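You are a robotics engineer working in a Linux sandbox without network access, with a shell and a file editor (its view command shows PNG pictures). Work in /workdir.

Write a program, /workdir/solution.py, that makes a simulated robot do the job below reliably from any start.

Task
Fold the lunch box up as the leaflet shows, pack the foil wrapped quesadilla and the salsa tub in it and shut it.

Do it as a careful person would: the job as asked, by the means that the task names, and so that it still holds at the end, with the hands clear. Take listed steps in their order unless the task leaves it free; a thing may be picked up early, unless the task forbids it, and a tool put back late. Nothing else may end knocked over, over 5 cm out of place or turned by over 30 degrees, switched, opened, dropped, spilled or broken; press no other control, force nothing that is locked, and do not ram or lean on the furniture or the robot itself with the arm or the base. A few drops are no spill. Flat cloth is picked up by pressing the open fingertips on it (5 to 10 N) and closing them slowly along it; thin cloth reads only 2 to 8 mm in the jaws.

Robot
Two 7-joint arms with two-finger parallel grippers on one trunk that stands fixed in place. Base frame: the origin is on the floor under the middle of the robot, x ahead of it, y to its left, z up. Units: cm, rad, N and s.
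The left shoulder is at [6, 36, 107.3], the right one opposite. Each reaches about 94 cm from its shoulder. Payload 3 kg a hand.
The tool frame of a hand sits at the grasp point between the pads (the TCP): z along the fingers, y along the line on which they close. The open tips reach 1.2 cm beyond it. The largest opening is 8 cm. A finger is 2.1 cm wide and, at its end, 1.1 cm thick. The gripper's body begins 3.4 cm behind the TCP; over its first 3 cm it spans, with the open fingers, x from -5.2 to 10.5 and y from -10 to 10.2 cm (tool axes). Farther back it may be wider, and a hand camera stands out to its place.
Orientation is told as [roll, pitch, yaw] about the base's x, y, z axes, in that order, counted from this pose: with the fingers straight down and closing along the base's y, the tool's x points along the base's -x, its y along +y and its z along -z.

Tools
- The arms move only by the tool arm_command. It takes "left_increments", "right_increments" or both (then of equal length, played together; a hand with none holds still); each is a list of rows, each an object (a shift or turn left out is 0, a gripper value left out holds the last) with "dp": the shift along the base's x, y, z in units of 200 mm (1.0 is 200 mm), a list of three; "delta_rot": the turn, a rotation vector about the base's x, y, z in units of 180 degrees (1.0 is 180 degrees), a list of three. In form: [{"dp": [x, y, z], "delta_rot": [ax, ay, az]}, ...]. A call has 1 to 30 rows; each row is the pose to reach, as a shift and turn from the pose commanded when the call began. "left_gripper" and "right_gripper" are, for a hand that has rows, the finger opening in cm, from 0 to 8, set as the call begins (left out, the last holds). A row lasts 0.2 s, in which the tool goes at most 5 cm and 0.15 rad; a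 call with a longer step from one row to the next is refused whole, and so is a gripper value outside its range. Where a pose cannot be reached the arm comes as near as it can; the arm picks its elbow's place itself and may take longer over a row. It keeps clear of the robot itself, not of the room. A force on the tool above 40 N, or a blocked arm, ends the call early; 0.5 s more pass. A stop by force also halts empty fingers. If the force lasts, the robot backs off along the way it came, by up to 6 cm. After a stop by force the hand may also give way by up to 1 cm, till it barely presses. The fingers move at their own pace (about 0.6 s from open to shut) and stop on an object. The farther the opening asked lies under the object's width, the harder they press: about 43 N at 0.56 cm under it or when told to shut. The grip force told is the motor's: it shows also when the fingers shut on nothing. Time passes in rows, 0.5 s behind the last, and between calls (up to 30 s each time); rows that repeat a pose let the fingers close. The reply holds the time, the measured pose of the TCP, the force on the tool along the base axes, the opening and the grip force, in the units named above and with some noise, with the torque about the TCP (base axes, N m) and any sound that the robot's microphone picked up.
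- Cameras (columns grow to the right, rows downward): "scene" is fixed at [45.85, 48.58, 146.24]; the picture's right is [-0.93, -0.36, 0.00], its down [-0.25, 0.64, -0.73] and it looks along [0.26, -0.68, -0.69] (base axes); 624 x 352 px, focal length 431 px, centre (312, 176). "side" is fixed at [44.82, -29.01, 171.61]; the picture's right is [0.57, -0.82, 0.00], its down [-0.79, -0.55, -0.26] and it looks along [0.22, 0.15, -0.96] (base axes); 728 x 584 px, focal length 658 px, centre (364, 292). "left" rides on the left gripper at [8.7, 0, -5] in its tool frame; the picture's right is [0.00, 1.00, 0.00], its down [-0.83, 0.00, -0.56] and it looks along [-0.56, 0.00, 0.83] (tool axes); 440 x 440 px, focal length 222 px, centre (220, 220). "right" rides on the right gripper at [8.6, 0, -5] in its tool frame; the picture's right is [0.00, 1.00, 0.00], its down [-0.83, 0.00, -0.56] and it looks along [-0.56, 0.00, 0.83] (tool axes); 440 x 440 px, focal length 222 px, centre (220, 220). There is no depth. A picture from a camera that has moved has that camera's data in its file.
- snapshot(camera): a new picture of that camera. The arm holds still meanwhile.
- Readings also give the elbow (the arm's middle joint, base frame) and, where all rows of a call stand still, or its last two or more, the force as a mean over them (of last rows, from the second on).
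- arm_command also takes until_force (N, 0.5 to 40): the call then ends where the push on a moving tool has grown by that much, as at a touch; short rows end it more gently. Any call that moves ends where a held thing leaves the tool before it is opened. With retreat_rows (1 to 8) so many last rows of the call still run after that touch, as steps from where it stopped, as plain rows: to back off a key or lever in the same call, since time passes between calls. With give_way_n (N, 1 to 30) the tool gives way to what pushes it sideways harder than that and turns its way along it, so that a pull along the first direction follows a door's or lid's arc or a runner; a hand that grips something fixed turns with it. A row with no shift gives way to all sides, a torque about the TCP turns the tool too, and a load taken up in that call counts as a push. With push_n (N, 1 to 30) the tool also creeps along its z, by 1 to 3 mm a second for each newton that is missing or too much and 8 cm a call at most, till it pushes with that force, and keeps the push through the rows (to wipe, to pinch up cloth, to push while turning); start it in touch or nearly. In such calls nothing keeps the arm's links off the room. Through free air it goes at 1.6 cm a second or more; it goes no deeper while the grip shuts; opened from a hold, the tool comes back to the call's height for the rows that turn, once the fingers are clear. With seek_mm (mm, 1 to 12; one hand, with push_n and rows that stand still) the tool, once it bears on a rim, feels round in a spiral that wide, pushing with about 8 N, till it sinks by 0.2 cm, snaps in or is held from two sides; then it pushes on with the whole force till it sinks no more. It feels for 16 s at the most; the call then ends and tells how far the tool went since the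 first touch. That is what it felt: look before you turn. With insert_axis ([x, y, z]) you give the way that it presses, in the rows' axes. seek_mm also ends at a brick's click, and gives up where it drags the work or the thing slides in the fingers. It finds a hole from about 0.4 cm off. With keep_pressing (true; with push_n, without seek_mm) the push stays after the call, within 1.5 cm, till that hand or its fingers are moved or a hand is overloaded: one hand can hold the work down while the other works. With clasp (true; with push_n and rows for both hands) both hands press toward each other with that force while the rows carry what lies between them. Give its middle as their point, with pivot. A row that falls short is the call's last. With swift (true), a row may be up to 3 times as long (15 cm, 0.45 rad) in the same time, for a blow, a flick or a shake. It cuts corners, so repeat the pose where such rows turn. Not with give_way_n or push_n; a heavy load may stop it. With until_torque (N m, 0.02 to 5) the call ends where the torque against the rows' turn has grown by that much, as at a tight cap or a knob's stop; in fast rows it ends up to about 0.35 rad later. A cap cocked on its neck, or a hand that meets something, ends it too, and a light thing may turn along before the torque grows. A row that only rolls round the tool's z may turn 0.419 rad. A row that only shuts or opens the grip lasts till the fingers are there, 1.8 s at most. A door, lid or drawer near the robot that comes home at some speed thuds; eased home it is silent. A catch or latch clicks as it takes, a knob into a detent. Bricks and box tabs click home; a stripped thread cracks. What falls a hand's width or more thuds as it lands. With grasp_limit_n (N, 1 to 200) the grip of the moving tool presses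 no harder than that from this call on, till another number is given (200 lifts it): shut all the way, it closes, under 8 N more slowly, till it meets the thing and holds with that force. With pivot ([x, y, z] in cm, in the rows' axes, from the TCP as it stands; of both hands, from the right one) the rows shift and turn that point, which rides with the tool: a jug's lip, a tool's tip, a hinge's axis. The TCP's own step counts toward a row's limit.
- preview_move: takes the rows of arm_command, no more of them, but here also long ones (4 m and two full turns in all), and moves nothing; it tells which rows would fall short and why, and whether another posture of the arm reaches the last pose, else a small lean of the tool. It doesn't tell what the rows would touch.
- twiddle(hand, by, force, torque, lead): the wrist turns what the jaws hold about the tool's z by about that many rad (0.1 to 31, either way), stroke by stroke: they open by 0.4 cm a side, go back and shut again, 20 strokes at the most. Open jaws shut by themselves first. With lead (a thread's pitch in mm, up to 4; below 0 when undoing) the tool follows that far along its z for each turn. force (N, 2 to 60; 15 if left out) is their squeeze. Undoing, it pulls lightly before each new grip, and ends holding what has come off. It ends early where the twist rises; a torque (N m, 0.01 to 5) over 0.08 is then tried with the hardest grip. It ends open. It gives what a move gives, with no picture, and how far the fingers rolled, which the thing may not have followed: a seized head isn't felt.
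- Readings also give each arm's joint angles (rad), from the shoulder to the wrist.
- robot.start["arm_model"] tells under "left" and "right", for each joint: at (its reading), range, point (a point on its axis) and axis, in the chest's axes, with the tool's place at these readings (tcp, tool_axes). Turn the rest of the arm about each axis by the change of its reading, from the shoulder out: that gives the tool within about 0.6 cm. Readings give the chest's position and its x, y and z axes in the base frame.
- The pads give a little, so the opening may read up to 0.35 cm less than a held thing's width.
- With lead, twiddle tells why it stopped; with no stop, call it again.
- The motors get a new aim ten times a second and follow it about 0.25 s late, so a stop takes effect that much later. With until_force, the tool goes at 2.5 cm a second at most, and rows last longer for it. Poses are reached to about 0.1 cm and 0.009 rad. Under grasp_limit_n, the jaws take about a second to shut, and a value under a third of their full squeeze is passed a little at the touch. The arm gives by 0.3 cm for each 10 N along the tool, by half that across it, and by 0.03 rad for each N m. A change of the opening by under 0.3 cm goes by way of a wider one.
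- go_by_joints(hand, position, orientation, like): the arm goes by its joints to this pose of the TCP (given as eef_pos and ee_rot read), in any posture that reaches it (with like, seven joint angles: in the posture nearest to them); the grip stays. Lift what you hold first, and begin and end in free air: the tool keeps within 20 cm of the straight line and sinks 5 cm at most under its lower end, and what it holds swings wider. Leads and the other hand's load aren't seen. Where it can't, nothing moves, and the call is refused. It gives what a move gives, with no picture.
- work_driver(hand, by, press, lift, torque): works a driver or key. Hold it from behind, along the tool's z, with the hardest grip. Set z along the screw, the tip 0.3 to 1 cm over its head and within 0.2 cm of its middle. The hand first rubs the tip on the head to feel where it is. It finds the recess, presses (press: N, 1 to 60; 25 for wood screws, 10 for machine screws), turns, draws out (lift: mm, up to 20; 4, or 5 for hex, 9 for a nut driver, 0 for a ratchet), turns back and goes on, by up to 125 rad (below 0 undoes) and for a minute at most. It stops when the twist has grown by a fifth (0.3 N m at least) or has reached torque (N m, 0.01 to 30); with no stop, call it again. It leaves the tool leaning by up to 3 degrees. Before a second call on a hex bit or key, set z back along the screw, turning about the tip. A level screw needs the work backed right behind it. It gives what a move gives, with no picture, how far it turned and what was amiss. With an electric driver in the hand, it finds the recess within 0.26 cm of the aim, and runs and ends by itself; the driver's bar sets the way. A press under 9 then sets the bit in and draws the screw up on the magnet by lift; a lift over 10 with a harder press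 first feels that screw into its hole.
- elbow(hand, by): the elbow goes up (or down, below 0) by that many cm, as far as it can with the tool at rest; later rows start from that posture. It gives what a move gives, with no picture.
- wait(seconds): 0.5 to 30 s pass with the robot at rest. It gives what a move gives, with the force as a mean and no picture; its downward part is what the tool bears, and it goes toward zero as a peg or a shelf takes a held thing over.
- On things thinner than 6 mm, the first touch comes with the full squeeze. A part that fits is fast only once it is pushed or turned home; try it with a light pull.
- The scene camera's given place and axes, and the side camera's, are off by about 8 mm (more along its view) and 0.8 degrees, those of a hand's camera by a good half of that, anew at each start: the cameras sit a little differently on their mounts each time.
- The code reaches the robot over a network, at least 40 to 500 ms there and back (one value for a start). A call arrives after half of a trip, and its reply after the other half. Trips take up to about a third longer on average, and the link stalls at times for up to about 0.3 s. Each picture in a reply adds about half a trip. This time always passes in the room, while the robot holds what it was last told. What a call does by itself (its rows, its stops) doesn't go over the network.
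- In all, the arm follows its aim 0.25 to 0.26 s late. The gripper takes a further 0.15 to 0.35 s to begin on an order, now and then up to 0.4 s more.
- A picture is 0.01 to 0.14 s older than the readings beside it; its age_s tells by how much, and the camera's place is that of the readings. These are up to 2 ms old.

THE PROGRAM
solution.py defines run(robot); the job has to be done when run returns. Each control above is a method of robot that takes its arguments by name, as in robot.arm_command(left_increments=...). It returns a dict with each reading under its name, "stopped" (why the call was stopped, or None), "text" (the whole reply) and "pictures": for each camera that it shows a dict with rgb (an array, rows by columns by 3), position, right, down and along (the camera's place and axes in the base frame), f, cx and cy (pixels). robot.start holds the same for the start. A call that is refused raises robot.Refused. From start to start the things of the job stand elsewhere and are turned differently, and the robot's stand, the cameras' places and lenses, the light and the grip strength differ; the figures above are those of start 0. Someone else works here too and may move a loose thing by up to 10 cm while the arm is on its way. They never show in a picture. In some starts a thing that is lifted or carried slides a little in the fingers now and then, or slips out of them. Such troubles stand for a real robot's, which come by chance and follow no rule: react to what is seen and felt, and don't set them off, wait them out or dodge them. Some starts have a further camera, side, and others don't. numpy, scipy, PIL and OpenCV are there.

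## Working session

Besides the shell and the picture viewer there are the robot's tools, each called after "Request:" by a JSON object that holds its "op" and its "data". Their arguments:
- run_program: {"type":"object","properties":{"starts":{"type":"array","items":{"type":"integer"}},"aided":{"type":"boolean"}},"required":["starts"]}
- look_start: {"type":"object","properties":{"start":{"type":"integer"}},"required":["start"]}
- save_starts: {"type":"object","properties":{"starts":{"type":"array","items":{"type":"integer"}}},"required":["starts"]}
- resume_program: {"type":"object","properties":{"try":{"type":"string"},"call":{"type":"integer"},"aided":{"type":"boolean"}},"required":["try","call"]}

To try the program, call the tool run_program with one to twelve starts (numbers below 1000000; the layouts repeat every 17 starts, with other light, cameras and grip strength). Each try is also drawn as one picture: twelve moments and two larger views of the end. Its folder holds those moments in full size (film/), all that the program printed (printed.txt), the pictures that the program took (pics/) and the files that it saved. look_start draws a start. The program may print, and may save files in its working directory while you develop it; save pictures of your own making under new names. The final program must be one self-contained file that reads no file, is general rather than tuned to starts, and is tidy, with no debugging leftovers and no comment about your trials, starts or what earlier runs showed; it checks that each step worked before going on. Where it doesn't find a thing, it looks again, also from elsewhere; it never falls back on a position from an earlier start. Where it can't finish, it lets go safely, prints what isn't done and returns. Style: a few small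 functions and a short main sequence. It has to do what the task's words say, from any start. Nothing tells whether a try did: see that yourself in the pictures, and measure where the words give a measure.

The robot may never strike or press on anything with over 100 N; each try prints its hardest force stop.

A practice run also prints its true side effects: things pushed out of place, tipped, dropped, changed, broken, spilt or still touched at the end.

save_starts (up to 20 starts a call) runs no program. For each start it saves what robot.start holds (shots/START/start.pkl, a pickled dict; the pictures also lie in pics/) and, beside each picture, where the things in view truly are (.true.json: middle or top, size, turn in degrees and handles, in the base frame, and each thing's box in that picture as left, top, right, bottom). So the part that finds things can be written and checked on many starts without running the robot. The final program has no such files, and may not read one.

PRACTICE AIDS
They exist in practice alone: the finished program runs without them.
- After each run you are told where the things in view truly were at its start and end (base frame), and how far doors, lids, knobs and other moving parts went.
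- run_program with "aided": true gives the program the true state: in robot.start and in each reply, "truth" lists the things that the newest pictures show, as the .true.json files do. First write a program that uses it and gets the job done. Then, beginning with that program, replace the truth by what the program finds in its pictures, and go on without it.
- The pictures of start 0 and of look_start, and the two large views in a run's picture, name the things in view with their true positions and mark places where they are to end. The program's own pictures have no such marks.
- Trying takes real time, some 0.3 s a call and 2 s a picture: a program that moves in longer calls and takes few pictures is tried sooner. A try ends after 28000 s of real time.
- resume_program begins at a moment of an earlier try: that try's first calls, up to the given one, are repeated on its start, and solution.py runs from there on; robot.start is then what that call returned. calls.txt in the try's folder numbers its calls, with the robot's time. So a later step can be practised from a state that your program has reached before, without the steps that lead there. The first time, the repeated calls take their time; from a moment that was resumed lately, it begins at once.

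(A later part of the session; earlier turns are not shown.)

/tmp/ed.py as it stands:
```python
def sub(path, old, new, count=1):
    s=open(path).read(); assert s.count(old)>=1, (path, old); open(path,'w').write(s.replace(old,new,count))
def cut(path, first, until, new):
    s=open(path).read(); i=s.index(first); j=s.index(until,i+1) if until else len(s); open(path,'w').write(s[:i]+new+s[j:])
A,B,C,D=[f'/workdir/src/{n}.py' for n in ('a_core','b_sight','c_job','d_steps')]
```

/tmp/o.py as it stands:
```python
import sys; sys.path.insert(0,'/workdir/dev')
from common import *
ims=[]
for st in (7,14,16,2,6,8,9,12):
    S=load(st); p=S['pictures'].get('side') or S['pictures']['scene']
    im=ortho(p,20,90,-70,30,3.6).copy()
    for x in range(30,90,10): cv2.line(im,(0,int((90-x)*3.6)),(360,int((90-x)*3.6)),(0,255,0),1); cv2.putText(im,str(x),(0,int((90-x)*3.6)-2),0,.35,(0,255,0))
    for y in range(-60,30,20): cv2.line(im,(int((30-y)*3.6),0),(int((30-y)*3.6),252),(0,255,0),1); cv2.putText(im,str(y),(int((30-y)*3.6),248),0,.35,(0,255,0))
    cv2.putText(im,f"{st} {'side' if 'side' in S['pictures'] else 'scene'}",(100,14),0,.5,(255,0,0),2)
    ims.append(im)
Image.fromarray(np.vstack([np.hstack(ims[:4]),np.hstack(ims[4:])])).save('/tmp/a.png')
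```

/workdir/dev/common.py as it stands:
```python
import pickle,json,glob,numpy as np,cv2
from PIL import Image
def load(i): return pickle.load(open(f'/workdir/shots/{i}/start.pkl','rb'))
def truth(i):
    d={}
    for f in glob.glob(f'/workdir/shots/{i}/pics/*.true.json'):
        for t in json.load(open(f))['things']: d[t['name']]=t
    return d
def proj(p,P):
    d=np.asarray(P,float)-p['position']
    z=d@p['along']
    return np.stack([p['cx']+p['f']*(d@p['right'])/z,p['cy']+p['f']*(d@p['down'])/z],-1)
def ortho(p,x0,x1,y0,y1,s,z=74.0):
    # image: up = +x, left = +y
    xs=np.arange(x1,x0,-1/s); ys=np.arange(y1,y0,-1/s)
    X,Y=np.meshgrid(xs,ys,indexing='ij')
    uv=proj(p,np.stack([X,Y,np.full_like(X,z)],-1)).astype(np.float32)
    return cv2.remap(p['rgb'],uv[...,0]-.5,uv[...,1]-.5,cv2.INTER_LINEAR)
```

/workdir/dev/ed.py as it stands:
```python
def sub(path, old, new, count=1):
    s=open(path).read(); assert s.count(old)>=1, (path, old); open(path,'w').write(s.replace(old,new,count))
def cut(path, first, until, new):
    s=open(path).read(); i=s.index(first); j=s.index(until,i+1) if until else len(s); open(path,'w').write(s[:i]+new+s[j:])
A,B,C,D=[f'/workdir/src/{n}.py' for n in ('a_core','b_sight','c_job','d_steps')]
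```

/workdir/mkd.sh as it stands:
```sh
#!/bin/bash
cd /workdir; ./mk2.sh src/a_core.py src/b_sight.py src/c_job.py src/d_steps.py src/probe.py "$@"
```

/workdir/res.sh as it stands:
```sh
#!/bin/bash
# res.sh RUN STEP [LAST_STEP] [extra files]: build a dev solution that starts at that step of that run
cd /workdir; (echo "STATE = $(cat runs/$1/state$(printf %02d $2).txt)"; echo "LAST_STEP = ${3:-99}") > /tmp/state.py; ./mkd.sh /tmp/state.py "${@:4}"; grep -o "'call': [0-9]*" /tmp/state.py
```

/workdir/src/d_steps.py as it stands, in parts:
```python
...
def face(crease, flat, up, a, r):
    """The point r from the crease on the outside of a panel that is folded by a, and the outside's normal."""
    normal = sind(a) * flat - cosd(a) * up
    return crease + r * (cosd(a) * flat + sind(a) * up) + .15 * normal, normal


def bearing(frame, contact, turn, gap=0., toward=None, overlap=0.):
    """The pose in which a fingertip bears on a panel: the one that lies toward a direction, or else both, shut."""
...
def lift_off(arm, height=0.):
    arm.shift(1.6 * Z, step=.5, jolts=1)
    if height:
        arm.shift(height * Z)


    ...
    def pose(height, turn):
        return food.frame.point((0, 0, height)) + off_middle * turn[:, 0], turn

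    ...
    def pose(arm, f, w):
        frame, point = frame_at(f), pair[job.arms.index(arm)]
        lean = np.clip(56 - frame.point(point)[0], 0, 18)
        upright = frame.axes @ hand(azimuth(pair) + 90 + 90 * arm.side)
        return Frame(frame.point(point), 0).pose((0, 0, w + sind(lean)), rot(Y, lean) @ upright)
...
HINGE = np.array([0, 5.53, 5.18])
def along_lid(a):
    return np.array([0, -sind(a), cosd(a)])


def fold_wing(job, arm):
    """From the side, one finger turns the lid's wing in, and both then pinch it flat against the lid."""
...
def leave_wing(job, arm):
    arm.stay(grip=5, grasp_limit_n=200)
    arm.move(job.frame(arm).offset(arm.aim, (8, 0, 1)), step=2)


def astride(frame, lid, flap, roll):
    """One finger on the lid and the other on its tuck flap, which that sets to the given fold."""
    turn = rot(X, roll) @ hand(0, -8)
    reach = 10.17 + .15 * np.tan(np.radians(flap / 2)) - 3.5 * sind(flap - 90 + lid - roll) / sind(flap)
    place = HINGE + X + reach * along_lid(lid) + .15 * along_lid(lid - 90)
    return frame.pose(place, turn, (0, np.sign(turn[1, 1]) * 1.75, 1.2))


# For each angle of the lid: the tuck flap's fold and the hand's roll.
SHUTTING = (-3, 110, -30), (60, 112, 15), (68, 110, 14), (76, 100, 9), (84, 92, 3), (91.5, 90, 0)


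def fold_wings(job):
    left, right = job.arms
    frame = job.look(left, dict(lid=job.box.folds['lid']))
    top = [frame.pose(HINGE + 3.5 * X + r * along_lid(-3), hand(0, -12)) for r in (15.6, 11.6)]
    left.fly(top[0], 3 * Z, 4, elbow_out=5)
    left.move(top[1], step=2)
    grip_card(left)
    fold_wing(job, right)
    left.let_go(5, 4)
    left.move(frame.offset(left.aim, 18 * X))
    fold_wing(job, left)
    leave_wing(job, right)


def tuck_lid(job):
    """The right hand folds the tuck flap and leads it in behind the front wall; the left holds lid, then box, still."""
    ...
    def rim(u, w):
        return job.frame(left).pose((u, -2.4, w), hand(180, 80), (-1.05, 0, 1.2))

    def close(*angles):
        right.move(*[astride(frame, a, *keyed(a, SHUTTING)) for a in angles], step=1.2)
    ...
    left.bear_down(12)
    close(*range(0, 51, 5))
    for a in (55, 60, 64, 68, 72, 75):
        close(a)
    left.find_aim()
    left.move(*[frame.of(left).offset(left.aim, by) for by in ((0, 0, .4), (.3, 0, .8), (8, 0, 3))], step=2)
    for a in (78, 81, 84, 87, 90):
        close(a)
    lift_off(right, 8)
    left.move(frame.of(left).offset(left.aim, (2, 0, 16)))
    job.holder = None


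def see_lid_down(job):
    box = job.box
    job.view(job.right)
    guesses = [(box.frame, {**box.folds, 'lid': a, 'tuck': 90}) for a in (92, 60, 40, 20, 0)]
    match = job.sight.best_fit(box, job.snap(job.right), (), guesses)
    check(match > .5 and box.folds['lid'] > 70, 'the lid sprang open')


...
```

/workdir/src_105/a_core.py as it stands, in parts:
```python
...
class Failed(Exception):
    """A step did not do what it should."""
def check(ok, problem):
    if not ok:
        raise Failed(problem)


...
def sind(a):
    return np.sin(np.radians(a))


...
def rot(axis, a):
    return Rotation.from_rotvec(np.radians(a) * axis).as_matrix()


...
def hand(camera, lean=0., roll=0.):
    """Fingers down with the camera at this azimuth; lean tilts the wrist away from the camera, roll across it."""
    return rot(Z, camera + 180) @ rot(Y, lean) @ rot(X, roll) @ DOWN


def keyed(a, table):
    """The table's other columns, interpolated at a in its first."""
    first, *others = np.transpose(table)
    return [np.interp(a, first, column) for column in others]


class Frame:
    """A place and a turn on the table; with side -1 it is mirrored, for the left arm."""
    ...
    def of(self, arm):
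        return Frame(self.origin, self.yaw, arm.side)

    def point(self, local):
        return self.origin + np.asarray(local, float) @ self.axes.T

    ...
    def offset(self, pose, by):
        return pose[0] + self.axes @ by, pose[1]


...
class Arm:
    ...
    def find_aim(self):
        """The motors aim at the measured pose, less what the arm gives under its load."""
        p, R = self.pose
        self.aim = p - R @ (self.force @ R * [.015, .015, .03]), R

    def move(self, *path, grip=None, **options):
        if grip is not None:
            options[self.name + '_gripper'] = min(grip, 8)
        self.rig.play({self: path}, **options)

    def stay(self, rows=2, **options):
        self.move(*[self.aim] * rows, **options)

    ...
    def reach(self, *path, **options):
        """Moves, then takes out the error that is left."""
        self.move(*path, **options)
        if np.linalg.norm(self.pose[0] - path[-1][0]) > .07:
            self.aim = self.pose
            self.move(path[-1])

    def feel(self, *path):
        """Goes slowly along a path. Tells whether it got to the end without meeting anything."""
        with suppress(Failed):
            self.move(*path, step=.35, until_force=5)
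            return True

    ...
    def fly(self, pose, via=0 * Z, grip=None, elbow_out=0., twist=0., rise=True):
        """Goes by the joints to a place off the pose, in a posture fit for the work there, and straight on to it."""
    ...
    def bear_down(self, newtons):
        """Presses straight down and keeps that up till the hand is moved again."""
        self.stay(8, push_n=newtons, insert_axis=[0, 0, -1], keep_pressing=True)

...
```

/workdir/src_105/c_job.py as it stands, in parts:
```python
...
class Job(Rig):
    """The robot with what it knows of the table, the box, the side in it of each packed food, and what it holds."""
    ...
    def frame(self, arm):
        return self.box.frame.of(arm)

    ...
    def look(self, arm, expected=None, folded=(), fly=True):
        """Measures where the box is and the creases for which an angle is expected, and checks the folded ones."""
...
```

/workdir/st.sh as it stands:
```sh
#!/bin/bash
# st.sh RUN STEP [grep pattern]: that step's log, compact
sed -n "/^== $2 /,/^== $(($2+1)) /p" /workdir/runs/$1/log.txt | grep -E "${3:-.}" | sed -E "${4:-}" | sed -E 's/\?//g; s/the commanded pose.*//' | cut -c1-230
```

```bash
cd /workdir && cat > dev/cl.sh <<'EOF'
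#!/bin/bash
./st.sh $1 15 "${2:-close|tuck_lid:2|STOP|FAIL|FIT|try}" 's/ FW=.*LID=/ LID=/; s/ RBE=.*TF=/ TF=/; s/ T\(.*//; s/ g[0-9.]+//g; s/tuck_lid//'
EOF
chmod +x dev/cl.sh; dev/cl.sh 108_start109
```

```text
   FIT :6 lunch box q=0.94 err [0.01 0.16 0.  ] -0.8 prior [-0.18 -0.33] lid 1/3
[418] :20 l[9.0 -2.5 7.1] F[0.3 0.0 -0.1] r[1.1 5.3 15.0] F[-0.6 -0.3 4.1] | BW=86 LID=4 TF=109 @48.8,-5.0,-88 Q(2.2,0.0,1.1)
[419] :21 l[8.9 -2.4 6.6] F[-0.9 0.1 12.3] r[1.1 5.3 15.0] F[-0.0 -1.0 4.5] | BW=86 LID=4 TF=109 @48.8,-5.0,-88 Q(2.2,0.0,1.1)
[420] close:1 l[8.9 -2.4 6.6] F[-0.1 -0.5 10.5] r[1.2 -1.5 11.0] F[-1.4 -3.0 4.7] | BW=86 LID=44 TF=118 @48.8,-5.0,-88 Q(2.2,0.0,1.1)
[421] close:1 l[8.9 -2.4 6.6] F[-0.2 -0.3 13.8] r[1.2 -1.9 10.5] F[-1.2 -3.5 5.3] | BW=86 LID=49 TF=118 @48.8,-5.0,-88 Q(2.2,0.0,1.1)
[422] close:1 l[8.9 -2.4 6.6] F[1.6 -0.8 13.3] r[1.3 -2.4 9.8] F[1.7 -3.7 6.7] | BW=86 LID=55 TF=118 @48.8,-5.0,-88 Q(2.2,0.0,1.1)
[423] close:1 l[8.9 -2.4 6.6] F[-0.6 -0.2 14.3] r[1.2 -2.7 9.8] F[-1.7 -1.5 2.0] | BW=86 LID=55 TF=99 @49.0,-5.0,-87 Q(2.1,0.1,1.1)
   STOP stopped in row 1 (right hand): the held thing left the tool; 
[424] close:1 l[9.0 -2.4 6.6] F[-0.6 0.5 14.2] r[1.2 -2.8 9.2] F[-0.1 -5.1 4.8] | BW=86 LID=64 TF=113 @49.1,-5.0,-86 Q(2.2,0.0,1.1)
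[425] close:1 l[9.0 -2.5 6.6] F[-0.8 0.1 12.0] r[1.2 -3.0 8.7] F[-0.1 -3.0 1.7] | BW=86 LID=68 TF=110 @49.2,-5.0,-86 Q(2.1,0.1,1.1)
[426] close:1 l[9.0 -2.5 6.6] F[-0.5 -0.5 11.1] r[1.2 -3.1 8.5] F[-0.6 -1.0 3.8] | BW=86 LID=71 TF=106 @49.2,-5.0,-86 Q(2.1,0.1,1.1)
[427] close:1 l[9.0 -2.5 6.6] F[0.0 0.0 11.1] r[1.2 -3.2 8.2] F[-0.3 -1.9 4.7] | BW=86 LID=74 TF=102 @49.2,-5.0,-86 Q(2.1,0.1,1.1)
[428] :26 l[17.2 -2.6 9.2] F[0.4 0.7 -0.2] r[1.2 -3.3 8.1] F[-0.1 -0.7 2.7] | BW=90 LID=74 TF=100 @49.3,-5.0,-86 Q(2.2,0.0,1.1)
[429] close:1 l[17.1 -2.5 9.1] F[-0.3 -0.8 0.4] r[1.2 -3.3 7.9] F[-0.6 0.4 2.9] | BW=90 LID=77 TF=97 @49.2,-5.0,-86 Q(2.2,0.0,1.1)
[430] close:1 r[1.1 -3.4 7.5] F[0.6 -1.2 2.9] | BW=90 LID=81 TF=96 @49.3,-5.0,-86 Q(2.2,0.0,1.1)
[431] close:1 r[1.1 -3.4 7.2] F[-0.8 -0.2 1.3] | BW=90 LID=85 TF=93 @49.3,-5.0,-86 Q(2.2,0.0,1.1)
[432] close:1 r[1.2 -3.4 6.8] F[-0.6 -0.6 0.3] | BW=90 LID=88 TF=91 @49.3,-5.0,-86 Q(2.2,-0.1,1.1)
[433] close:1 r[1.2 -3.3 6.6] F[0.2 0.9 2.4] | BW=90 LID=91 TF=89 @49.3,-5.0,-86 Q(2.2,0.0,1.1)
[434] :29 r[1.2 -3.4 8.1] F[-0.2 0.6 0.8] | BW=90 LID=91 TF=89 @49.3,-5.0,-86 Q(2.2,0.0,1.1)
[435] :29 l[17.2 -2.6 9.1] F[0.2 -0.4 0.6] r[1.1 -3.4 16.1] F[-0.3 0.5 0.4] | BW=90 LID=91 TF=89 @49.3,-5.0,-86 Q(2.2,0.0,1.1)
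```

```bash
cd /workdir && python3 - <<'EOF'
exec(open('/workdir/dev/ed.py').read())
cut(D,"    def close(*angles):","    lift_off(right, 8)","""    def closing(angles, back):
        return [frame.offset(astride(frame, a, *keyed(a, SHUTTING)), back * Y) for a in angles]
    left.move(rim(15, 10), rim(8.3, 7), step=2.5, grip=2.5)
    left.reach(rim(8.15, 5.9))
    for back in (0, .5, 1):
        left.bear_down(12)
        right.move(*closing(range(50 if back else 0, 51, 5), back), step=1.2)
        if right.feel(*closing(range(54, 76, 3), back), force=12):
            break
    else:
        raise Failed('the tuck flap does not go in')
    left.find_aim()
    left.move(*[frame.of(left).offset(left.aim, by) for by in ((0, 0, .4), (.3, 0, .8), (8, 0, 3))], step=2)
    right.move(*closing(range(78, 91, 3), back), step=1.2)
""")
sub(A,"def feel(self, *path):","def feel(self, *path, force=5):")
sub(A,"step=.35, until_force=5)","step=.35, until_force=force)")
EOF
sed -n '/^def tuck_lid/,/^def see_lid_down/p' src/d_steps.py
cat > dev/off.py <<'EOF'

_look1 = Job.look
def _look(self, arm, *a, **k):
    f = _look1(self, arm, *a, **k)
    if sys._getframe(1).f_code.co_name == 'tuck_lid': return Frame(f.point(OFF), f.yaw, f.side)
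    return f
Job.look = _look
RETRY = False
def shut_lid(job):
    tuck_lid(job)
EOF
echo "OFF=(0,-.9,0)" > /tmp/o.py; ./res.sh 106_start109 15 99 /tmp/o.py dev/off.py
```

```text
def tuck_lid(job):
    """The right hand folds the tuck flap and leads it in behind the front wall; the left holds lid, then box, still."""
    left, right = job.arms
    if job.holder is not left:
        check(job.box.folds['lid'] < 20, 'the lid hangs half open')
        fold_wing(job, left)
    frame = job.look(right, dict(lid=0))
    crease, turn = HINGE + X + 10.17 * along_lid(-3), rot(X, -30) @ hand(0, -8)
    contacts = [face(crease, along_lid(-3), along_lid(87), a, 3.3) for a in range(0, 101, 10)]
    path = [bearing(frame, contact, turn, 3.5, -Y) for contact in contacts]
    right.fly(frame.offset(path[0], 1.5 * Y), 5 * Z, 3.5)
    right.move(*path, astride(frame, *SHUTTING[0]), step=1.5)
    leave_wing(job, left)

    def rim(u, w):
        return job.frame(left).pose((u, -2.4, w), hand(180, 80), (-1.05, 0, 1.2))

    def closing(angles, back):
        return [frame.offset(astride(frame, a, *keyed(a, SHUTTING)), back * Y) for a in angles]
    left.move(rim(15, 10), rim(8.3, 7), step=2.5, grip=2.5)
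    left.reach(rim(8.15, 5.9))
    for back in (0, .5, 1):
        left.bear_down(12)
        right.move(*closing(range(50 if back else 0, 51, 5), back), step=1.2)
        if right.feel(*closing(range(54, 76, 3), back), force=12):
            break
    else:
        raise Failed('the tuck flap does not go in')
    left.find_aim()
    left.move(*[frame.of(left).offset(left.aim, by) for by in ((0, 0, .4), (.3, 0, .8), (8, 0, 3))], step=2)
    right.move(*closing(range(78, 91, 3), back), step=1.2)
    lift_off(right, 8)
    left.move(frame.of(left).offset(left.aim, (2, 0, 16)))
    job.holder = None


def see_lid_down(job):
'call': 407
```

Request:
{"op": "resume_program", "data": {"try": "106_start109", "call": 407, "aided": true}}

```text
start 109: the program ran to its end; ended at 695 s after 21 calls; force stops 0; side effects: none; picture: runs/109_start109/film.png
truly, at the start (base frame, cm): lunch box middle [38.1, -20.1, 74.1], turned -79.0 degrees; foil wrapped quesadilla middle [51.6, -40.3, 74.8], turned -141.0 degrees; lunch box inside top [38.5, -20.0, 74.3], turned -79.0 degrees; salsa tub middle [36.2, -51.5, 75.0], turned -162.0 degrees; lunch box right inner wall middle [41.4, -36.4, 74.1], turned to 0.0 degrees (shut 90.0, open 0.0); lunch box right wall top middle [40.8, -33.6, 74.1], turned to 0.0 degrees (shut 90.0, open 0.0); lunch box left back ear middle [43.7, -8.5, 74.1], turned to 0.0 degrees (shut 90.0, open 0.0); lunch box left lid wing middle [51.6, -8.2, 74.1], turned to 0.0 degrees (shut 90.0, open 0.0); lunch box right outer wall middle [40.3, -30.8, 74.1], turned to -0.0 degrees (shut 90.0, open 0.0); lunch box right front ear middle [32.6, -31.7, 74.1], turned to -0.0 degrees (shut 90.0, open 0.0); lunch box back wall middle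 [45.8, -18.6, 74.1], turned to -0.0 degrees (shut 90.0, open 0.0); lunch box lid middle [53.3, -17.1, 74.1], turned to -0.0 degrees (shut 90.0, open 0.0); lunch box left outer wall middle [36.0, -9.4, 74.1], turned to -0.0 degrees (shut 90.0, open 0.0); lunch box left wall top middle [35.4, -6.6, 74.1], turned to 0.0 degrees (shut 90.0, open 0.0); lunch box right back ear middle [47.7, -28.7, 74.1], turned to 0.0 degrees (shut 90.0, open 0.0); lunch box left inner wall middle [34.9, -3.8, 74.1], turned to 0.0 degrees (shut 90.0, open 0.0)
truly, at the end (base frame, cm): lunch box middle [48.7, -5.0, 74.1], turned -89.0 degrees; foil wrapped quesadilla middle [48.7, -7.2, 75.1], turned -178.0 degrees; lunch box inside top [49.1, -5.0, 74.3], turned -89.0 degrees; salsa tub middle [48.0, -2.4, 75.3], turned -91.0 degrees; lunch box lid middle [48.8, -5.0, 79.2], turned to 90.5 degrees (shut 90.0, open 0.0); lunch box right wall top middle [48.8, -13.0, 79.2], turned to 90.6 degrees (shut 90.0, open 0.0); lunch box tuck flap middle [43.7, -5.1, 76.9], turned to 88.7 degrees (shut 90.0, open 0.0); lunch box front wall middle [43.3, -5.1, 76.7], turned to 86.3 degrees (shut 90.0, open 0.0); lunch box right lid wing middle [48.8, -11.8, 77.4], turned to 103.2 degrees (shut 90.0, open 0.0); lunch box left wall top middle [48.6, 3.0, 79.2], turned to 91.5 degrees (shut 90.0, open 0.0); lunch box right front ear middle [45.7, -13.1, 76.7], turned to 89.4 degrees (shut 90.0, open 0.0); lunch box right inner wall middle [48.8, -12.7, 76.7], turned to 88.6 degrees (shut 90.0, open 0.0); lunch box left lid wing middle [48.6, 1.8, 77.4], turned to 103.3 degrees (shut 90.0, open 0.0); lunch box right outer wall middle [48.8, -13.4, 76.7], turned to 89.4 degrees (shut 90.0, open 0.0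); lunch box back wall middle [53.9, -4.9, 76.7], turned to 90.5 degrees (shut 90.0, open 0.0); lunch box left front ear middle [45.4, 2.9, 76.7], turned to 89.4 degrees (shut 90.0, open 0.0)
truly, parts that move: lunch box right inner wall turns from 90 (shut) to 0 (open) degrees: 0 at the start, 0 to 88.6 on the way, 88.6 at the end; lunch box right wall top turns from 90 (shut) to 0 (open) degrees: 0 at the start, 0 to 90.8 on the way, 90.6 at the end; lunch box left back ear turns from 90 (shut) to 0 (open) degrees: 0 at the start, 0 to 89.5 on the way, 89.4 at the end; lunch box left lid wing turns from 90 (shut) to 0 (open) degrees: 0 at the start, 0 to 172 on the way, 103.3 at the end; lunch box right outer wall turns from 90 (shut) to 0 (open) degrees: -0 at the start, -0 to 89.4 on the way, 89.4 at the end; lunch box right front ear turns from 90 (shut) to 0 (open) degrees: -0 at the start, -0 to 89.4 on the way, 89.4 at the end; lunch box back wall turns from 90 (shut) to 0 (open) degrees: -0 at the start, -0 to 90.5 on the way, 90.5 at the end; lunch box lid turns from 90 (shut) to 0 (open) degrees: -0 at the start, -0 to 90.5 on the way, 90.5 at the end
The lunch box is folded, packed and shut.
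```

```bash
cd /workdir && dev/cl.sh $(ls runs | tail -1) "tuck_lid:(1[1-9]|2|3)|STOP|FAIL|FIT"
```

```text
   FIT :6 lunch box q=0.94 err [0.01 0.2  0.  ] -0.7 prior [-0.18 -0.33] lid 2/3
[414] :11 l[5.8 5.4 12.0] F[-1.9 -2.4 0.4] r[1.2 4.7 14.9] F[0.1 1.2 5.7] | BW=86 LID=4 TF=105 @48.6,-5.0,-89 Q(2.1,-0.0,1.1)
[417] :19 l[9.1 -2.4 8.2] F[-0.4 0.5 0.9] r[1.1 4.7 14.8] F[-1.1 1.1 3.6] | BW=86 LID=4 TF=108 @48.6,-5.0,-89 Q(2.1,-0.0,1.1)
[418] :20 l[9.0 -2.5 7.1] F[0.8 0.2 0.9] r[1.1 4.7 14.8] F[0.5 -0.0 4.0] | BW=86 LID=5 TF=108 @48.6,-5.0,-89 Q(2.1,-0.0,1.1)
[419] :20 l[8.9 -2.3 7.2] F[-0.2 0.4 0.2] r[1.1 4.7 14.8] F[-0.2 0.4 3.6] | BW=86 LID=4 TF=108 @48.6,-5.0,-89 Q(2.1,-0.0,1.1)
[420] :22 l[8.8 -2.2 6.5] F[-0.4 0.3 13.0] r[1.1 4.7 14.8] F[-0.3 0.2 3.0] | BW=86 LID=5 TF=108 @48.6,-5.0,-89 Q(2.1,-0.0,1.1)
[421] :23 l[8.8 -2.2 6.5] F[-0.7 0.2 12.2] r[1.3 -2.2 10.8] F[-0.9 -1.2 4.8] | BW=86 LID=51 TF=108 @48.6,-5.0,-89 Q(2.1,-0.0,1.1)
[422] :24 l[8.8 -2.2 6.6] F[-0.2 2.1 10.8] r[1.4 -3.6 8.2] F[-0.7 -0.3 0.0] | BW=86 LID=76 TF=98 @48.6,-5.0,-89 Q(2.1,-0.0,1.1)
   STOP stopped in row 11 (right hand): the held thing left the tool; 
[423] :24 l[8.8 -2.2 6.5] F[-0.9 -0.0 12.9] r[1.4 -3.5 8.1] F[0.1 -1.5 1.6] | BW=86 LID=76 TF=98 @48.6,-5.0,-89 Q(2.1,-0.0,1.1)
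[424] :29 l[16.8 -2.8 9.2] F[-0.3 -0.4 0.3] r[1.5 -3.5 8.0] F[1.7 -0.7 2.0] | BW=90 LID=76 TF=98 @48.7,-5.0,-89 Q(2.1,-0.0,1.1)
[425] :30 r[1.4 -3.5 6.6] F[0.7 -0.3 3.3] | BW=90 LID=90 TF=89 @48.7,-5.0,-89 Q(2.2,-0.0,1.1)
[426] :31 r[1.5 -3.6 8.1] F[0.3 0.2 -0.4] | BW=90 LID=90 TF=89 @48.7,-5.0,-89 Q(2.2,-0.0,1.1)
[427] :31 r[1.3 -3.7 16.0] F[-0.9 0.3 0.1] | BW=90 LID=90 TF=89 @48.7,-5.0,-89 Q(2.2,-0.0,1.1)
[428] :32 l[19.0 -2.8 25.0] F[-0.3 -0.5 0.4] | BW=90 LID=90 TF=89 @48.7,-5.0,-89 Q(2.2,-0.0,1.1)
```

```bash
cd /workdir && echo "OFF=(0,-1.5,0)" > /tmp/o.py; ./res.sh 106_start109 15 99 /tmp/o.py dev/off.py
```

```text
'call': 407
```

Request:
{"op": "resume_program", "data": {"try": "106_start109", "call": 407, "aided": true}}

```text
start 109: the program ran to its end; ended at 707 s after 26 calls; force stops 0; side effects: none; picture: runs/110_start109/film.png
truly, at the start (base frame, cm): lunch box middle [38.1, -20.1, 74.1], turned -79.0 degrees; foil wrapped quesadilla middle [51.6, -40.3, 74.8], turned -141.0 degrees; lunch box inside top [38.5, -20.0, 74.3], turned -79.0 degrees; salsa tub middle [36.2, -51.5, 75.0], turned -162.0 degrees; lunch box right inner wall middle [41.4, -36.4, 74.1], turned to 0.0 degrees (shut 90.0, open 0.0); lunch box right wall top middle [40.8, -33.6, 74.1], turned to 0.0 degrees (shut 90.0, open 0.0); lunch box left back ear middle [43.7, -8.5, 74.1], turned to 0.0 degrees (shut 90.0, open 0.0); lunch box left lid wing middle [51.6, -8.2, 74.1], turned to 0.0 degrees (shut 90.0, open 0.0); lunch box right outer wall middle [40.3, -30.8, 74.1], turned to -0.0 degrees (shut 90.0, open 0.0); lunch box right front ear middle [32.6, -31.7, 74.1], turned to -0.0 degrees (shut 90.0, open 0.0); lunch box back wall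 middle [45.8, -18.6, 74.1], turned to -0.0 degrees (shut 90.0, open 0.0); lunch box lid middle [53.3, -17.1, 74.1], turned to -0.0 degrees (shut 90.0, open 0.0); lunch box left outer wall middle [36.0, -9.4, 74.1], turned to -0.0 degrees (shut 90.0, open 0.0); lunch box left wall top middle [35.4, -6.6, 74.1], turned to 0.0 degrees (shut 90.0, open 0.0); lunch box right back ear middle [47.7, -28.7, 74.1], turned to 0.0 degrees (shut 90.0, open 0.0); lunch box left inner wall middle [34.9, -3.8, 74.1], turned to 0.0 degrees (shut 90.0, open 0.0)
truly, at the end (base frame, cm): lunch box middle [49.5, -4.4, 74.1], turned -83.0 degrees; foil wrapped quesadilla middle [49.7, -6.6, 75.1], turned -172.0 degrees; lunch box inside top [49.9, -4.3, 74.3], turned -83.0 degrees; salsa tub middle [48.4, -1.9, 75.3], turned -84.0 degrees; lunch box tuck flap middle [44.9, -5.0, 86.2], turned to 32.2 degrees (shut 90.0, open 0.0); lunch box lid middle [50.9, -4.2, 82.6], turned to 49.9 degrees (shut 90.0, open 0.0); lunch box right lid wing middle [50.5, -11.1, 81.3], turned to 103.1 degrees (shut 90.0, open 0.0); lunch box left lid wing middle [48.8, 2.4, 81.3], turned to 103.3 degrees (shut 90.0, open 0.0); lunch box right wall top middle [50.5, -12.3, 79.2], turned to 90.6 degrees (shut 90.0, open 0.0); lunch box front wall middle [44.0, -5.1, 76.7], turned to 84.2 degrees (shut 90.0, open 0.0); lunch box right front ear middle [47.3, -12.7, 76.8], turned to 89.4 degrees (shut 90.0, open 0.0); lunch box left wall top middle [48.5, 3.6, 79.2], turned to 91.9 degrees (shut 90.0, open 0.0); lunch box right inner wall middle [50.5, -12.0, 76.7], turned to 88.6 degrees (shut 90.0, open 0.0); lunch box right outer wall middle [50.5, -12.7, 76.7], turned to 89.4 degrees (shut 90.0,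 open 0.0); lunch box back wall middle [54.7, -3.7, 76.7], turned to 89.5 degrees (shut 90.0, open 0.0); lunch box left front ear middle [45.3, 3.2, 76.8], turned to 89.4 degrees (shut 90.0, open 0.0)
truly, parts that move: lunch box right inner wall turns from 90 (shut) to 0 (open) degrees: 0 at the start, 0 to 88.6 on the way, 88.6 at the end; lunch box right wall top turns from 90 (shut) to 0 (open) degrees: 0 at the start, 0 to 90.8 on the way, 90.6 at the end; lunch box left back ear turns from 90 (shut) to 0 (open) degrees: 0 at the start, 0 to 89.4 on the way, 89.4 at the end; lunch box left lid wing turns from 90 (shut) to 0 (open) degrees: 0 at the start, 0 to 172 on the way, 103.3 at the end; lunch box right outer wall turns from 90 (shut) to 0 (open) degrees: -0 at the start, -0 to 89.4 on the way, 89.4 at the end; lunch box right front ear turns from 90 (shut) to 0 (open) degrees: -0 at the start, -0 to 89.4 on the way, 89.4 at the end; lunch box back wall turns from 90 (shut) to 0 (open) degrees: -0 at the start, -0 to 89.5 on the way, 89.5 at the end; lunch box lid turns from 90 (shut) to 0 (open) degrees: -0 at the start, -0 to 89.3 on the way, 49.9 at the end
The lunch box is folded, packed and shut.
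```

```bash
cd /workdir && dev/cl.sh $(ls runs | tail -1) "tuck_lid:(11|2[2-9]|30)|STOP|FAIL|FIT"
```

```text
   FIT :6 lunch box q=0.94 err [0.01 0.2  0.  ] -0.7 prior [-0.18 -0.33] lid 2/3
[414] :11 l[5.8 5.3 12.0] F[-1.9 -3.9 0.3] r[1.0 4.6 15.0] F[-0.6 4.9 4.7] | BW=86 LID=5 TF=104 @48.4,-4.9,-91 Q(2.2,-0.1,1.1)
[420] :22 l[8.7 -2.3 6.6] F[-0.8 1.3 11.4] r[1.0 4.4 14.9] F[-1.0 0.1 3.9] | BW=86 LID=7 TF=105 @48.4,-4.9,-91 Q(2.2,-0.1,1.1)
[421] :23 l[8.7 -2.3 6.6] F[-1.2 0.5 11.1] r[1.5 -2.4 10.9] F[-1.1 -1.8 4.7] | BW=86 LID=53 TF=101 @48.4,-4.9,-91 Q(2.2,-0.1,1.1)
[422] :24 l[8.7 -2.4 6.6] F[-0.2 0.4 11.7] r[1.6 -3.6 9.3] F[-0.2 -2.6 5.3] | BW=86 LID=66 TF=92 @48.4,-4.9,-91 Q(2.2,-0.1,1.1)
   STOP stopped in row 11 (right hand): the force on the tool changed by as much as was asked; 
   FAILED check:2 stopped in row 11 (right hand): the force on the tool changed by as much as was asked; 
[423] :22 l[8.7 -2.4 6.6] F[-0.4 0.3 11.4] r[1.6 -3.6 9.3] F[0.9 -1.4 3.5] | BW=86 LID=66 TF=92 @48.4,-4.9,-91 Q(2.2,-0.1,1.1)
[424] :23 l[8.6 -2.2 6.6] F[-1.3 0.4 11.5] r[1.7 -2.9 10.6] F[-1.7 -3.1 0.9] | BW=86 LID=58 TF=90 @49.2,-4.5,-85 Q(2.2,-0.1,1.1)
[425] :24 l[8.7 -2.2 6.5] F[1.1 -1.2 14.1] r[1.6 -3.7 9.1] F[-0.1 -1.8 3.8] | BW=86 LID=68 TF=83 @49.2,-4.5,-85 Q(2.2,-0.1,1.1)
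   STOP stopped in row 10 (right hand): the force on the tool changed by as much as was asked; 
   FAILED check:2 stopped in row 10 (right hand): the force on the tool changed by as much as was asked; 
[426] :22 l[8.7 -2.2 6.5] F[0.7 -0.6 13.0] r[1.6 -3.7 9.1] F[-0.5 -3.3 3.6] | BW=86 LID=68 TF=83 @49.2,-4.5,-85 Q(2.2,-0.1,1.1)
[427] :23 l[8.6 -2.4 6.6] F[1.1 0.6 12.9] r[1.8 -2.9 10.7] F[0.5 -2.3 2.7] | BW=86 LID=63 TF=79 @49.7,-4.3,-83 Q(2.3,-0.2,1.1)
[428] :24 l[8.6 -2.4 6.6] F[-0.5 -0.4 11.8] r[1.6 -4.2 7.9] F[-0.7 0.8 1.2] | BW=86 LID=80 TF=62 @49.7,-4.3,-83 Q(2.3,-0.2,1.1)
[429] :29 l[16.6 -2.1 9.2] F[-0.0 1.2 0.5] | BW=86 LID=79 TF=62 @49.7,-4.3,-83 Q(2.3,-0.2,1.1)
[430] :30 r[1.6 -4.1 6.8] F[-0.0 -4.3 12.3] | BW=89 LID=89 TF=9 @49.6,-4.3,-83 Q(2.2,-0.1,1.1)
```

```bash
cd /workdir && python3 - <<'EOF'
exec(open('/workdir/dev/ed.py').read())
cut(D,"    def closing(angles, back):","    lift_off(right, 8)","""    def closing(first, last, step):
        return [frame.offset(astride(frame, a, *keyed(a, SHUTTING)), -.45 * Y) for a in range(first, last + 1, step)]
    left.move(rim(15, 10), rim(8.3, 7), step=2.5, grip=2.5)
    left.reach(rim(8.15, 5.9))
    left.bear_down(12)
    right.move(*closing(0, 50, 5), step=1.2)
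    while not right.feel(*closing(54, 75, 3), force=12):
        check(right.gap > 2.6, 'the tuck flap does not go in')
        right.move(*closing(54, 54, 1), step=.5)
        right.stay(grip=right.gap - .65)
    left.find_aim()
    left.move(*[frame.of(left).offset(left.aim, by) for by in ((0, 0, .4), (.3, 0, .8), (8, 0, 3))], step=2)
    right.move(*closing(78, 90, 3), step=1.2)
""")
EOF
echo "OFF=(0,-1.05,0)" > /tmp/o.py; ./res.sh 106_start109 15 99 /tmp/o.py dev/off.py
```

```text
'call': 407
```

Request:
{"op": "resume_program", "data": {"try": "106_start109", "call": 407, "aided": true}}

```text
start 109: the program ran to its end; ended at 705 s after 26 calls; force stops 0; side effects: none; picture: runs/111_start109/film.png
truly, at the start (base frame, cm): lunch box middle [38.1, -20.1, 74.1], turned -79.0 degrees; foil wrapped quesadilla middle [51.6, -40.3, 74.8], turned -141.0 degrees; lunch box inside top [38.5, -20.0, 74.3], turned -79.0 degrees; salsa tub middle [36.2, -51.5, 75.0], turned -162.0 degrees; lunch box right inner wall middle [41.4, -36.4, 74.1], turned to 0.0 degrees (shut 90.0, open 0.0); lunch box right wall top middle [40.8, -33.6, 74.1], turned to 0.0 degrees (shut 90.0, open 0.0); lunch box left back ear middle [43.7, -8.5, 74.1], turned to 0.0 degrees (shut 90.0, open 0.0); lunch box left lid wing middle [51.6, -8.2, 74.1], turned to 0.0 degrees (shut 90.0, open 0.0); lunch box right outer wall middle [40.3, -30.8, 74.1], turned to -0.0 degrees (shut 90.0, open 0.0); lunch box right front ear middle [32.6, -31.7, 74.1], turned to -0.0 degrees (shut 90.0, open 0.0); lunch box back wall middle [45.8, -18.6, 74.1], turned to -0.0 degrees (shut 90.0, open 0.0); lunch box lid middle [53.3, -17.1, 74.1], turned to -0.0 degrees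 (shut 90.0, open 0.0); lunch box left outer wall middle [36.0, -9.4, 74.1], turned to -0.0 degrees (shut 90.0, open 0.0); lunch box left wall top middle [35.4, -6.6, 74.1], turned to 0.0 degrees (shut 90.0, open 0.0); lunch box right back ear middle [47.7, -28.7, 74.1], turned to 0.0 degrees (shut 90.0, open 0.0); lunch box left inner wall middle [34.9, -3.8, 74.1], turned to 0.0 degrees (shut 90.0, open 0.0)
truly, at the end (base frame, cm): lunch box middle [49.0, -4.7, 74.1], turned -85.0 degrees; foil wrapped quesadilla middle [49.1, -7.0, 75.1], turned -175.0 degrees; lunch box inside top [49.4, -4.6, 74.3], turned -85.0 degrees; salsa tub middle [48.2, -2.2, 75.3], turned -88.0 degrees; lunch box tuck flap middle [44.1, -5.1, 85.9], turned to 34.4 degrees (shut 90.0, open 0.0); lunch box lid middle [50.2, -4.6, 82.5], turned to 49.1 degrees (shut 90.0, open 0.0); lunch box right lid wing middle [49.6, -11.4, 81.2], turned to 103.1 degrees (shut 90.0, open 0.0); lunch box left lid wing middle [48.5, 2.1, 81.2], turned to 103.3 degrees (shut 90.0, open 0.0); lunch box right wall top middle [49.7, -12.7, 79.3], turned to 90.4 degrees (shut 90.0, open 0.0); lunch box front wall middle [43.6, -5.1, 76.7], turned to 84.1 degrees (shut 90.0, open 0.0); lunch box right front ear middle [46.5, -12.9, 76.8], turned to 89.4 degrees (shut 90.0, open 0.0); lunch box left wall top middle [48.4, 3.3, 79.2], turned to 91.7 degrees (shut 90.0, open 0.0); lunch box right inner wall middle [49.7, -12.3, 76.7], turned to 88.8 degrees (shut 90.0, open 0.0); lunch box right outer wall middle [49.7, -13.0, 76.7], turned to 89.4 degrees (shut 90.0, open 0.0); lunch box left front ear middle [45.2, 3.1, 76.8], turned to 89.4 degrees (shut 90.0, open 0.0); lunch box back wall middle [54.2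, -4.3, 76.7], turned to 91.5 degrees (shut 90.0, open 0.0)
truly, parts that move: lunch box right inner wall turns from 90 (shut) to 0 (open) degrees: 0 at the start, 0 to 88.8 on the way, 88.8 at the end; lunch box right wall top turns from 90 (shut) to 0 (open) degrees: 0 at the start, 0 to 90.8 on the way, 90.4 at the end; lunch box left back ear turns from 90 (shut) to 0 (open) degrees: 0 at the start, 0 to 89.5 on the way, 89.5 at the end; lunch box left lid wing turns from 90 (shut) to 0 (open) degrees: 0 at the start, 0 to 172 on the way, 103.3 at the end; lunch box right outer wall turns from 90 (shut) to 0 (open) degrees: -0 at the start, -0 to 89.4 on the way, 89.4 at the end; lunch box right front ear turns from 90 (shut) to 0 (open) degrees: -0 at the start, -0 to 89.4 on the way, 89.4 at the end; lunch box back wall turns from 90 (shut) to 0 (open) degrees: -0 at the start, -0 to 91.5 on the way, 91.5 at the end; lunch box lid turns from 90 (shut) to 0 (open) degrees: -0 at the start, -0 to 87.1 on the way, 49.1 at the end
The lunch box is folded, packed and shut.
```

```bash
cd /workdir && ./st.sh $(ls runs | tail -1) 15 "tuck_lid:(11|2[1-9]|30)|STOP|FAIL|FIT" 's/ FW=.*LID=/ LID=/; s/ RBE=.*TF=/ TF=/; s/ T\(.*//; s/tuck_lid//'
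```

```text
   FIT :6 lunch box q=0.94 err [0.02 0.19 0.  ] -0.8 prior [-0.18 -0.33] lid 2/3
[414] :11 l[5.9 5.3 12.0] F[-0.6 -4.1 0.9] g0.62 r[1.0 4.8 15.0] F[0.5 2.7 4.8] g3.59 | BW=86 LID=4 TF=104 @48.5,-5.0,-90 Q(2.1,0.1,1.2)
[420] :21 l[8.8 -2.2 6.6] F[-1.6 0.5 13.5] g2.52 | BW=86 LID=4 TF=109 @48.4,-5.0,-90 Q(2.2,-0.0,1.1)
[421] :22 l[8.8 -2.2 6.6] F[-0.0 0.1 11.1] g2.50 r[1.3 -2.5 10.9] F[-2.1 -1.9 3.7] g3.55 | BW=86 LID=51 TF=103 @48.4,-5.0,-90 Q(2.2,-0.0,1.1)
[422] :23 l[8.8 -2.2 6.6] F[-0.6 0.6 13.6] g2.50 r[1.5 -3.5 9.3] F[0.9 -3.9 6.6] g3.53 | BW=86 LID=64 TF=95 @48.4,-5.0,-90 Q(2.2,-0.0,1.1)
   STOP stopped in row 10 (right hand): the force on the tool changed by as much as was asked; 
   FAILED check:2 stopped in row 10 (right hand): the force on the tool changed by as much as was asked; 
[423] :25 l[8.6 -2.3 6.5] F[-0.2 -0.6 10.5] g2.49 r[1.6 -3.1 10.0] F[0.3 -2.2 2.5] g3.50 | BW=86 LID=59 TF=95 @48.8,-4.8,-88 Q(2.3,0.0,1.1)
[424] :26 l[8.7 -2.2 6.5] F[-1.8 -1.1 13.2] g2.50 r[1.5 -3.3 10.1] F[0.1 -3.0 2.0] g3.17 | BW=86 LID=60 TF=94 @48.9,-4.8,-87 Q(2.2,-0.1,1.1)
[425] :23 l[8.7 -2.2 6.5] F[-1.3 -0.8 11.2] g2.50 r[1.5 -3.7 9.3] F[0.2 -1.4 2.6] g2.83 | BW=86 LID=66 TF=98 @49.0,-4.7,-86 Q(2.3,-0.1,1.1)
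   STOP stopped in row 8 (right hand): the force on the tool changed by as much as was asked; 
   FAILED check:2 stopped in row 8 (right hand): the force on the tool changed by as much as was asked; 
[426] :25 l[8.7 -2.2 6.5] F[-1.6 -0.6 11.9] g2.50 r[1.6 -3.5 10.2] F[-0.5 0.1 0.8] g2.82 | BW=86 LID=65 TF=98 @49.0,-4.7,-86 Q(2.3,-0.1,1.1)
[427] :26 l[8.7 -2.4 6.6] F[-1.3 -0.6 11.3] g2.49 r[1.5 -3.8 10.3] F[-0.1 -4.0 3.7] g2.18 | BW=86 LID=64 TF=86 @49.2,-4.7,-86 Q(2.3,-0.2,1.1)
[428] :23 l[8.7 -2.2 6.6] F[-0.9 0.0 10.9] g2.50 r[1.6 -4.7 8.0] F[0.8 -0.8 1.1] g2.15 | BW=86 LID=79 TF=61 @49.2,-4.6,-85 Q(2.3,-0.1,1.1)
[429] :28 l[16.7 -2.1 9.2] F[0.5 0.9 -0.4] g2.50 | BW=86 LID=79 TF=61 @49.2,-4.6,-85 Q(2.3,-0.1,1.1)
[430] :29 r[1.5 -4.6 6.9] F[2.9 -1.6 12.8] g2.10 | BW=86 LID=87 TF=12 @49.1,-4.6,-85 Q(2.4,-0.1,1.1)
[431] :30 r[1.5 -4.7 8.0] F[-0.8 -0.8 0.7] g2.13 | BW=86 LID=80 TF=34 @49.1,-4.6,-85 Q(2.3,-0.1,1.1)
[432] :30 r[1.6 -4.6 16.1] F[0.2 0.5 -0.4] g2.12 | BW=86 LID=49 TF=34 @49.0,-4.7,-85 Q(2.3,-0.1,1.1)
```

```bash
cd /workdir && python3 - <<'EOF'
exec(open('/workdir/dev/ed.py').read())
cut(D,"def astride(frame, lid, flap, roll):","def fold_wings(job):",'''# For each angle of the lid: the tuck flap's fold and the hand's roll.
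SHUTTING = (-3, 110, -30), (60, 112, 15), (68, 110, 14), (76, 100, 9), (84, 92, 3), (91.5, 90, 0)


def astride(frame, lid, gap=3.5):
    """One finger on the lid and the other on its tuck flap, which that keeps folded."""
    flap, roll = keyed(lid, SHUTTING)
    turn = rot(X, roll) @ hand(0, -8)
    reach = 10.17 + .15 * np.tan(np.radians(flap / 2)) - 3.5 * sind(flap - 90 + lid - roll) / sind(flap)
    place = HINGE + (1, -.4, 0) + reach * along_lid(lid) + .15 * along_lid(lid - 90)
    return frame.pose(place, turn, (0, np.sign(turn[1, 1]) * gap / 2, 1.2))


''')
cut(D,"def tuck_lid(job):","def see_lid_down(job):",'''def fold_tuck(job):
    """The left hand holds the upright lid by its wing while the right folds the tuck flap over and stays on it."""
    left, right = job.arms
    if job.holder is not left:
        fold_wing(job, left)
    frame = job.look(right, dict(lid=0))
    crease, turn = HINGE + X + 10.17 * along_lid(-3), rot(X, -30) @ hand(0, -8)
    contacts = [face(crease, along_lid(-3), along_lid(87), a, 3.3) for a in range(0, 101, 10)]
    path = [bearing(frame, contact, turn, 3.5, -Y) for contact in contacts]
    right.fly(frame.offset(path[0], 1.5 * Y), 5 * Z, 3.5)
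    right.move(*path, astride(frame, -3), step=1.5)
    job.box.folds['tuck'] = 68
    leave_wing(job, left)


def hold_rim(job):
    def rim(u, w):
        return job.frame(job.left).pose((u, -2.4, w), hand(180, 80), (-1.05, 0, 1.2))
    if job.holder is not job.left:
        job.left.fly(rim(15, 10), 6 * Z, elbow_out=4)
    job.left.move(rim(15, 10), rim(8.3, 7), step=2.5, grip=2.5)
    job.left.reach(rim(8.15, 5.9))
    job.left.bear_down(12)
    job.holder = job.left


def tuck_lid(job):
    """The right hand leads the tuck flap in behind the front wall; the left keeps the box still till it is in."""
    left, right = job.arms

    def closing(*angles):
        return [astride(job.frame(right), a) for a in range(*angles)]
    if job.box.folds['lid'] < 20:
        fold_tuck(job)
        hold_rim(job)
        right.move(*closing(0, 51, 5), step=1.2)
    else:
        frame = job.look(right, dict(lid=job.box.folds['lid']))
        hold_rim(job)
        right.fly(astride(frame, 45, 7), 7 * Z, 7)
        for gap in (6, 5, 4.2, 3.3):
            right.move(astride(frame, 45, gap), grip=gap)
    check(right.feel(*closing(51, 76, 3), force=12), 'the tuck flap does not go in')
    left.find_aim()
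    left.move(*[job.frame(left).offset(left.aim, by) for by in ((0, 0, .4), (.3, 0, .8), (8, 0, 3))], step=2)
    right.move(*closing(78, 91, 3), step=1.2)
    lift_off(right, 8)
    left.move(job.frame(left).offset(left.aim, (2, 0, 16)))
    job.holder = None


''')
EOF
cat > dev/off.py <<'EOF'

_astride1 = astride; TRIES = []
def astride(frame, lid, gap=3.5):
    if gap > 4: TRIES.append(1)
    return _astride1(frame if TRIES else Frame(frame.point(OFF), frame.yaw, frame.side), lid, gap)
EOF
echo "OFF=(0,-1.1,0)" > /tmp/o.py; ./res.sh 106_start109 15 99 /tmp/o.py dev/off.py
```

```text
'call': 407
```

Request:
{"op": "resume_program", "data": {"try": "106_start109", "call": 407, "aided": true}}

```text
start 109: the program ran to its end; ended at 710 s after 33 calls; force stops 0; side effects: none; picture: runs/112_start109/film.png
truly, at the start (base frame, cm): lunch box middle [38.1, -20.1, 74.1], turned -79.0 degrees; foil wrapped quesadilla middle [51.6, -40.3, 74.8], turned -141.0 degrees; lunch box inside top [38.5, -20.0, 74.3], turned -79.0 degrees; salsa tub middle [36.2, -51.5, 75.0], turned -162.0 degrees; lunch box right inner wall middle [41.4, -36.4, 74.1], turned to 0.0 degrees (shut 90.0, open 0.0); lunch box right wall top middle [40.8, -33.6, 74.1], turned to 0.0 degrees (shut 90.0, open 0.0); lunch box left back ear middle [43.7, -8.5, 74.1], turned to 0.0 degrees (shut 90.0, open 0.0); lunch box left lid wing middle [51.6, -8.2, 74.1], turned to 0.0 degrees (shut 90.0, open 0.0); lunch box right outer wall middle [40.3, -30.8, 74.1], turned to -0.0 degrees (shut 90.0, open 0.0); lunch box right front ear middle [32.6, -31.7, 74.1], turned to -0.0 degrees (shut 90.0, open 0.0); lunch box back wall middle [45.8, -18.6, 74.1], turned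 to -0.0 degrees (shut 90.0, open 0.0); lunch box lid middle [53.3, -17.1, 74.1], turned to -0.0 degrees (shut 90.0, open 0.0); lunch box left outer wall middle [36.0, -9.4, 74.1], turned to -0.0 degrees (shut 90.0, open 0.0); lunch box left wall top middle [35.4, -6.6, 74.1], turned to 0.0 degrees (shut 90.0, open 0.0); lunch box right back ear middle [47.7, -28.7, 74.1], turned to 0.0 degrees (shut 90.0, open 0.0); lunch box left inner wall middle [34.9, -3.8, 74.1], turned to 0.0 degrees (shut 90.0, open 0.0)
truly, at the end (base frame, cm): lunch box middle [48.2, -4.9, 74.1], turned -91.0 degrees; foil wrapped quesadilla middle [48.2, -7.1, 75.1], turned -180.0 degrees; lunch box inside top [48.6, -4.9, 74.3], turned -91.0 degrees; salsa tub middle [47.7, -2.4, 75.3], turned -93.0 degrees; lunch box right wall top middle [48.1, -13.0, 79.3], turned to 90.4 degrees (shut 90.0, open 0.0); lunch box right outer wall middle [48.1, -13.3, 76.7], turned to 89.4 degrees (shut 90.0, open 0.0); lunch box right lid wing middle [48.2, -11.7, 77.2], turned to 103.2 degrees (shut 90.0, open 0.0); lunch box right inner wall middle [48.1, -12.6, 76.7], turned to 88.8 degrees (shut 90.0, open 0.0); lunch box right back ear middle [51.0, -13.0, 76.5], turned to 89.4 degrees (shut 90.0, open 0.0); lunch box left wall top middle [48.4, 3.1, 79.2], turned to 92.1 degrees (shut 90.0, open 0.0); lunch box right front ear middle [44.9, -12.9, 76.8], turned to 89.4 degrees (shut 90.0, open 0.0); lunch box lid middle [48.3, -4.9, 79.0], turned to 91.5 degrees (shut 90.0, open 0.0); lunch box left front ear middle [45.2, 3.1, 76.8], turned to 89.4 degrees (shut 90.0, open 0.0); lunch box left outer wall middle [48.4, 3.4, 76.7], turned to 89.4 degrees (shut 90.0, open 0.0); lunch box left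 lid wing middle [48.4, 1.8, 77.2], turned to 103.3 degrees (shut 90.0, open 0.0); lunch box left inner wall middle [48.4, 2.7, 76.7], turned to 87.1 degrees (shut 90.0, open 0.0)
truly, parts that move: lunch box right inner wall turns from 90 (shut) to 0 (open) degrees: 0 at the start, 0 to 88.8 on the way, 88.8 at the end; lunch box right wall top turns from 90 (shut) to 0 (open) degrees: 0 at the start, 0 to 90.8 on the way, 90.4 at the end; lunch box left back ear turns from 90 (shut) to 0 (open) degrees: 0 at the start, 0 to 89.9 on the way, 89.5 at the end; lunch box left lid wing turns from 90 (shut) to 0 (open) degrees: 0 at the start, 0 to 172 on the way, 103.3 at the end; lunch box right outer wall turns from 90 (shut) to 0 (open) degrees: -0 at the start, -0 to 89.4 on the way, 89.4 at the end; lunch box right front ear turns from 90 (shut) to 0 (open) degrees: -0 at the start, -0 to 89.4 on the way, 89.4 at the end; lunch box back wall turns from 90 (shut) to 0 (open) degrees: -0 at the start, -0 to 91.1 on the way, 91.1 at the end; lunch box lid turns from 90 (shut) to 0 (open) degrees: -0 at the start, -0 to 91.5 on the way, 91.5 at the end
The lunch box is folded, packed and shut.
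```

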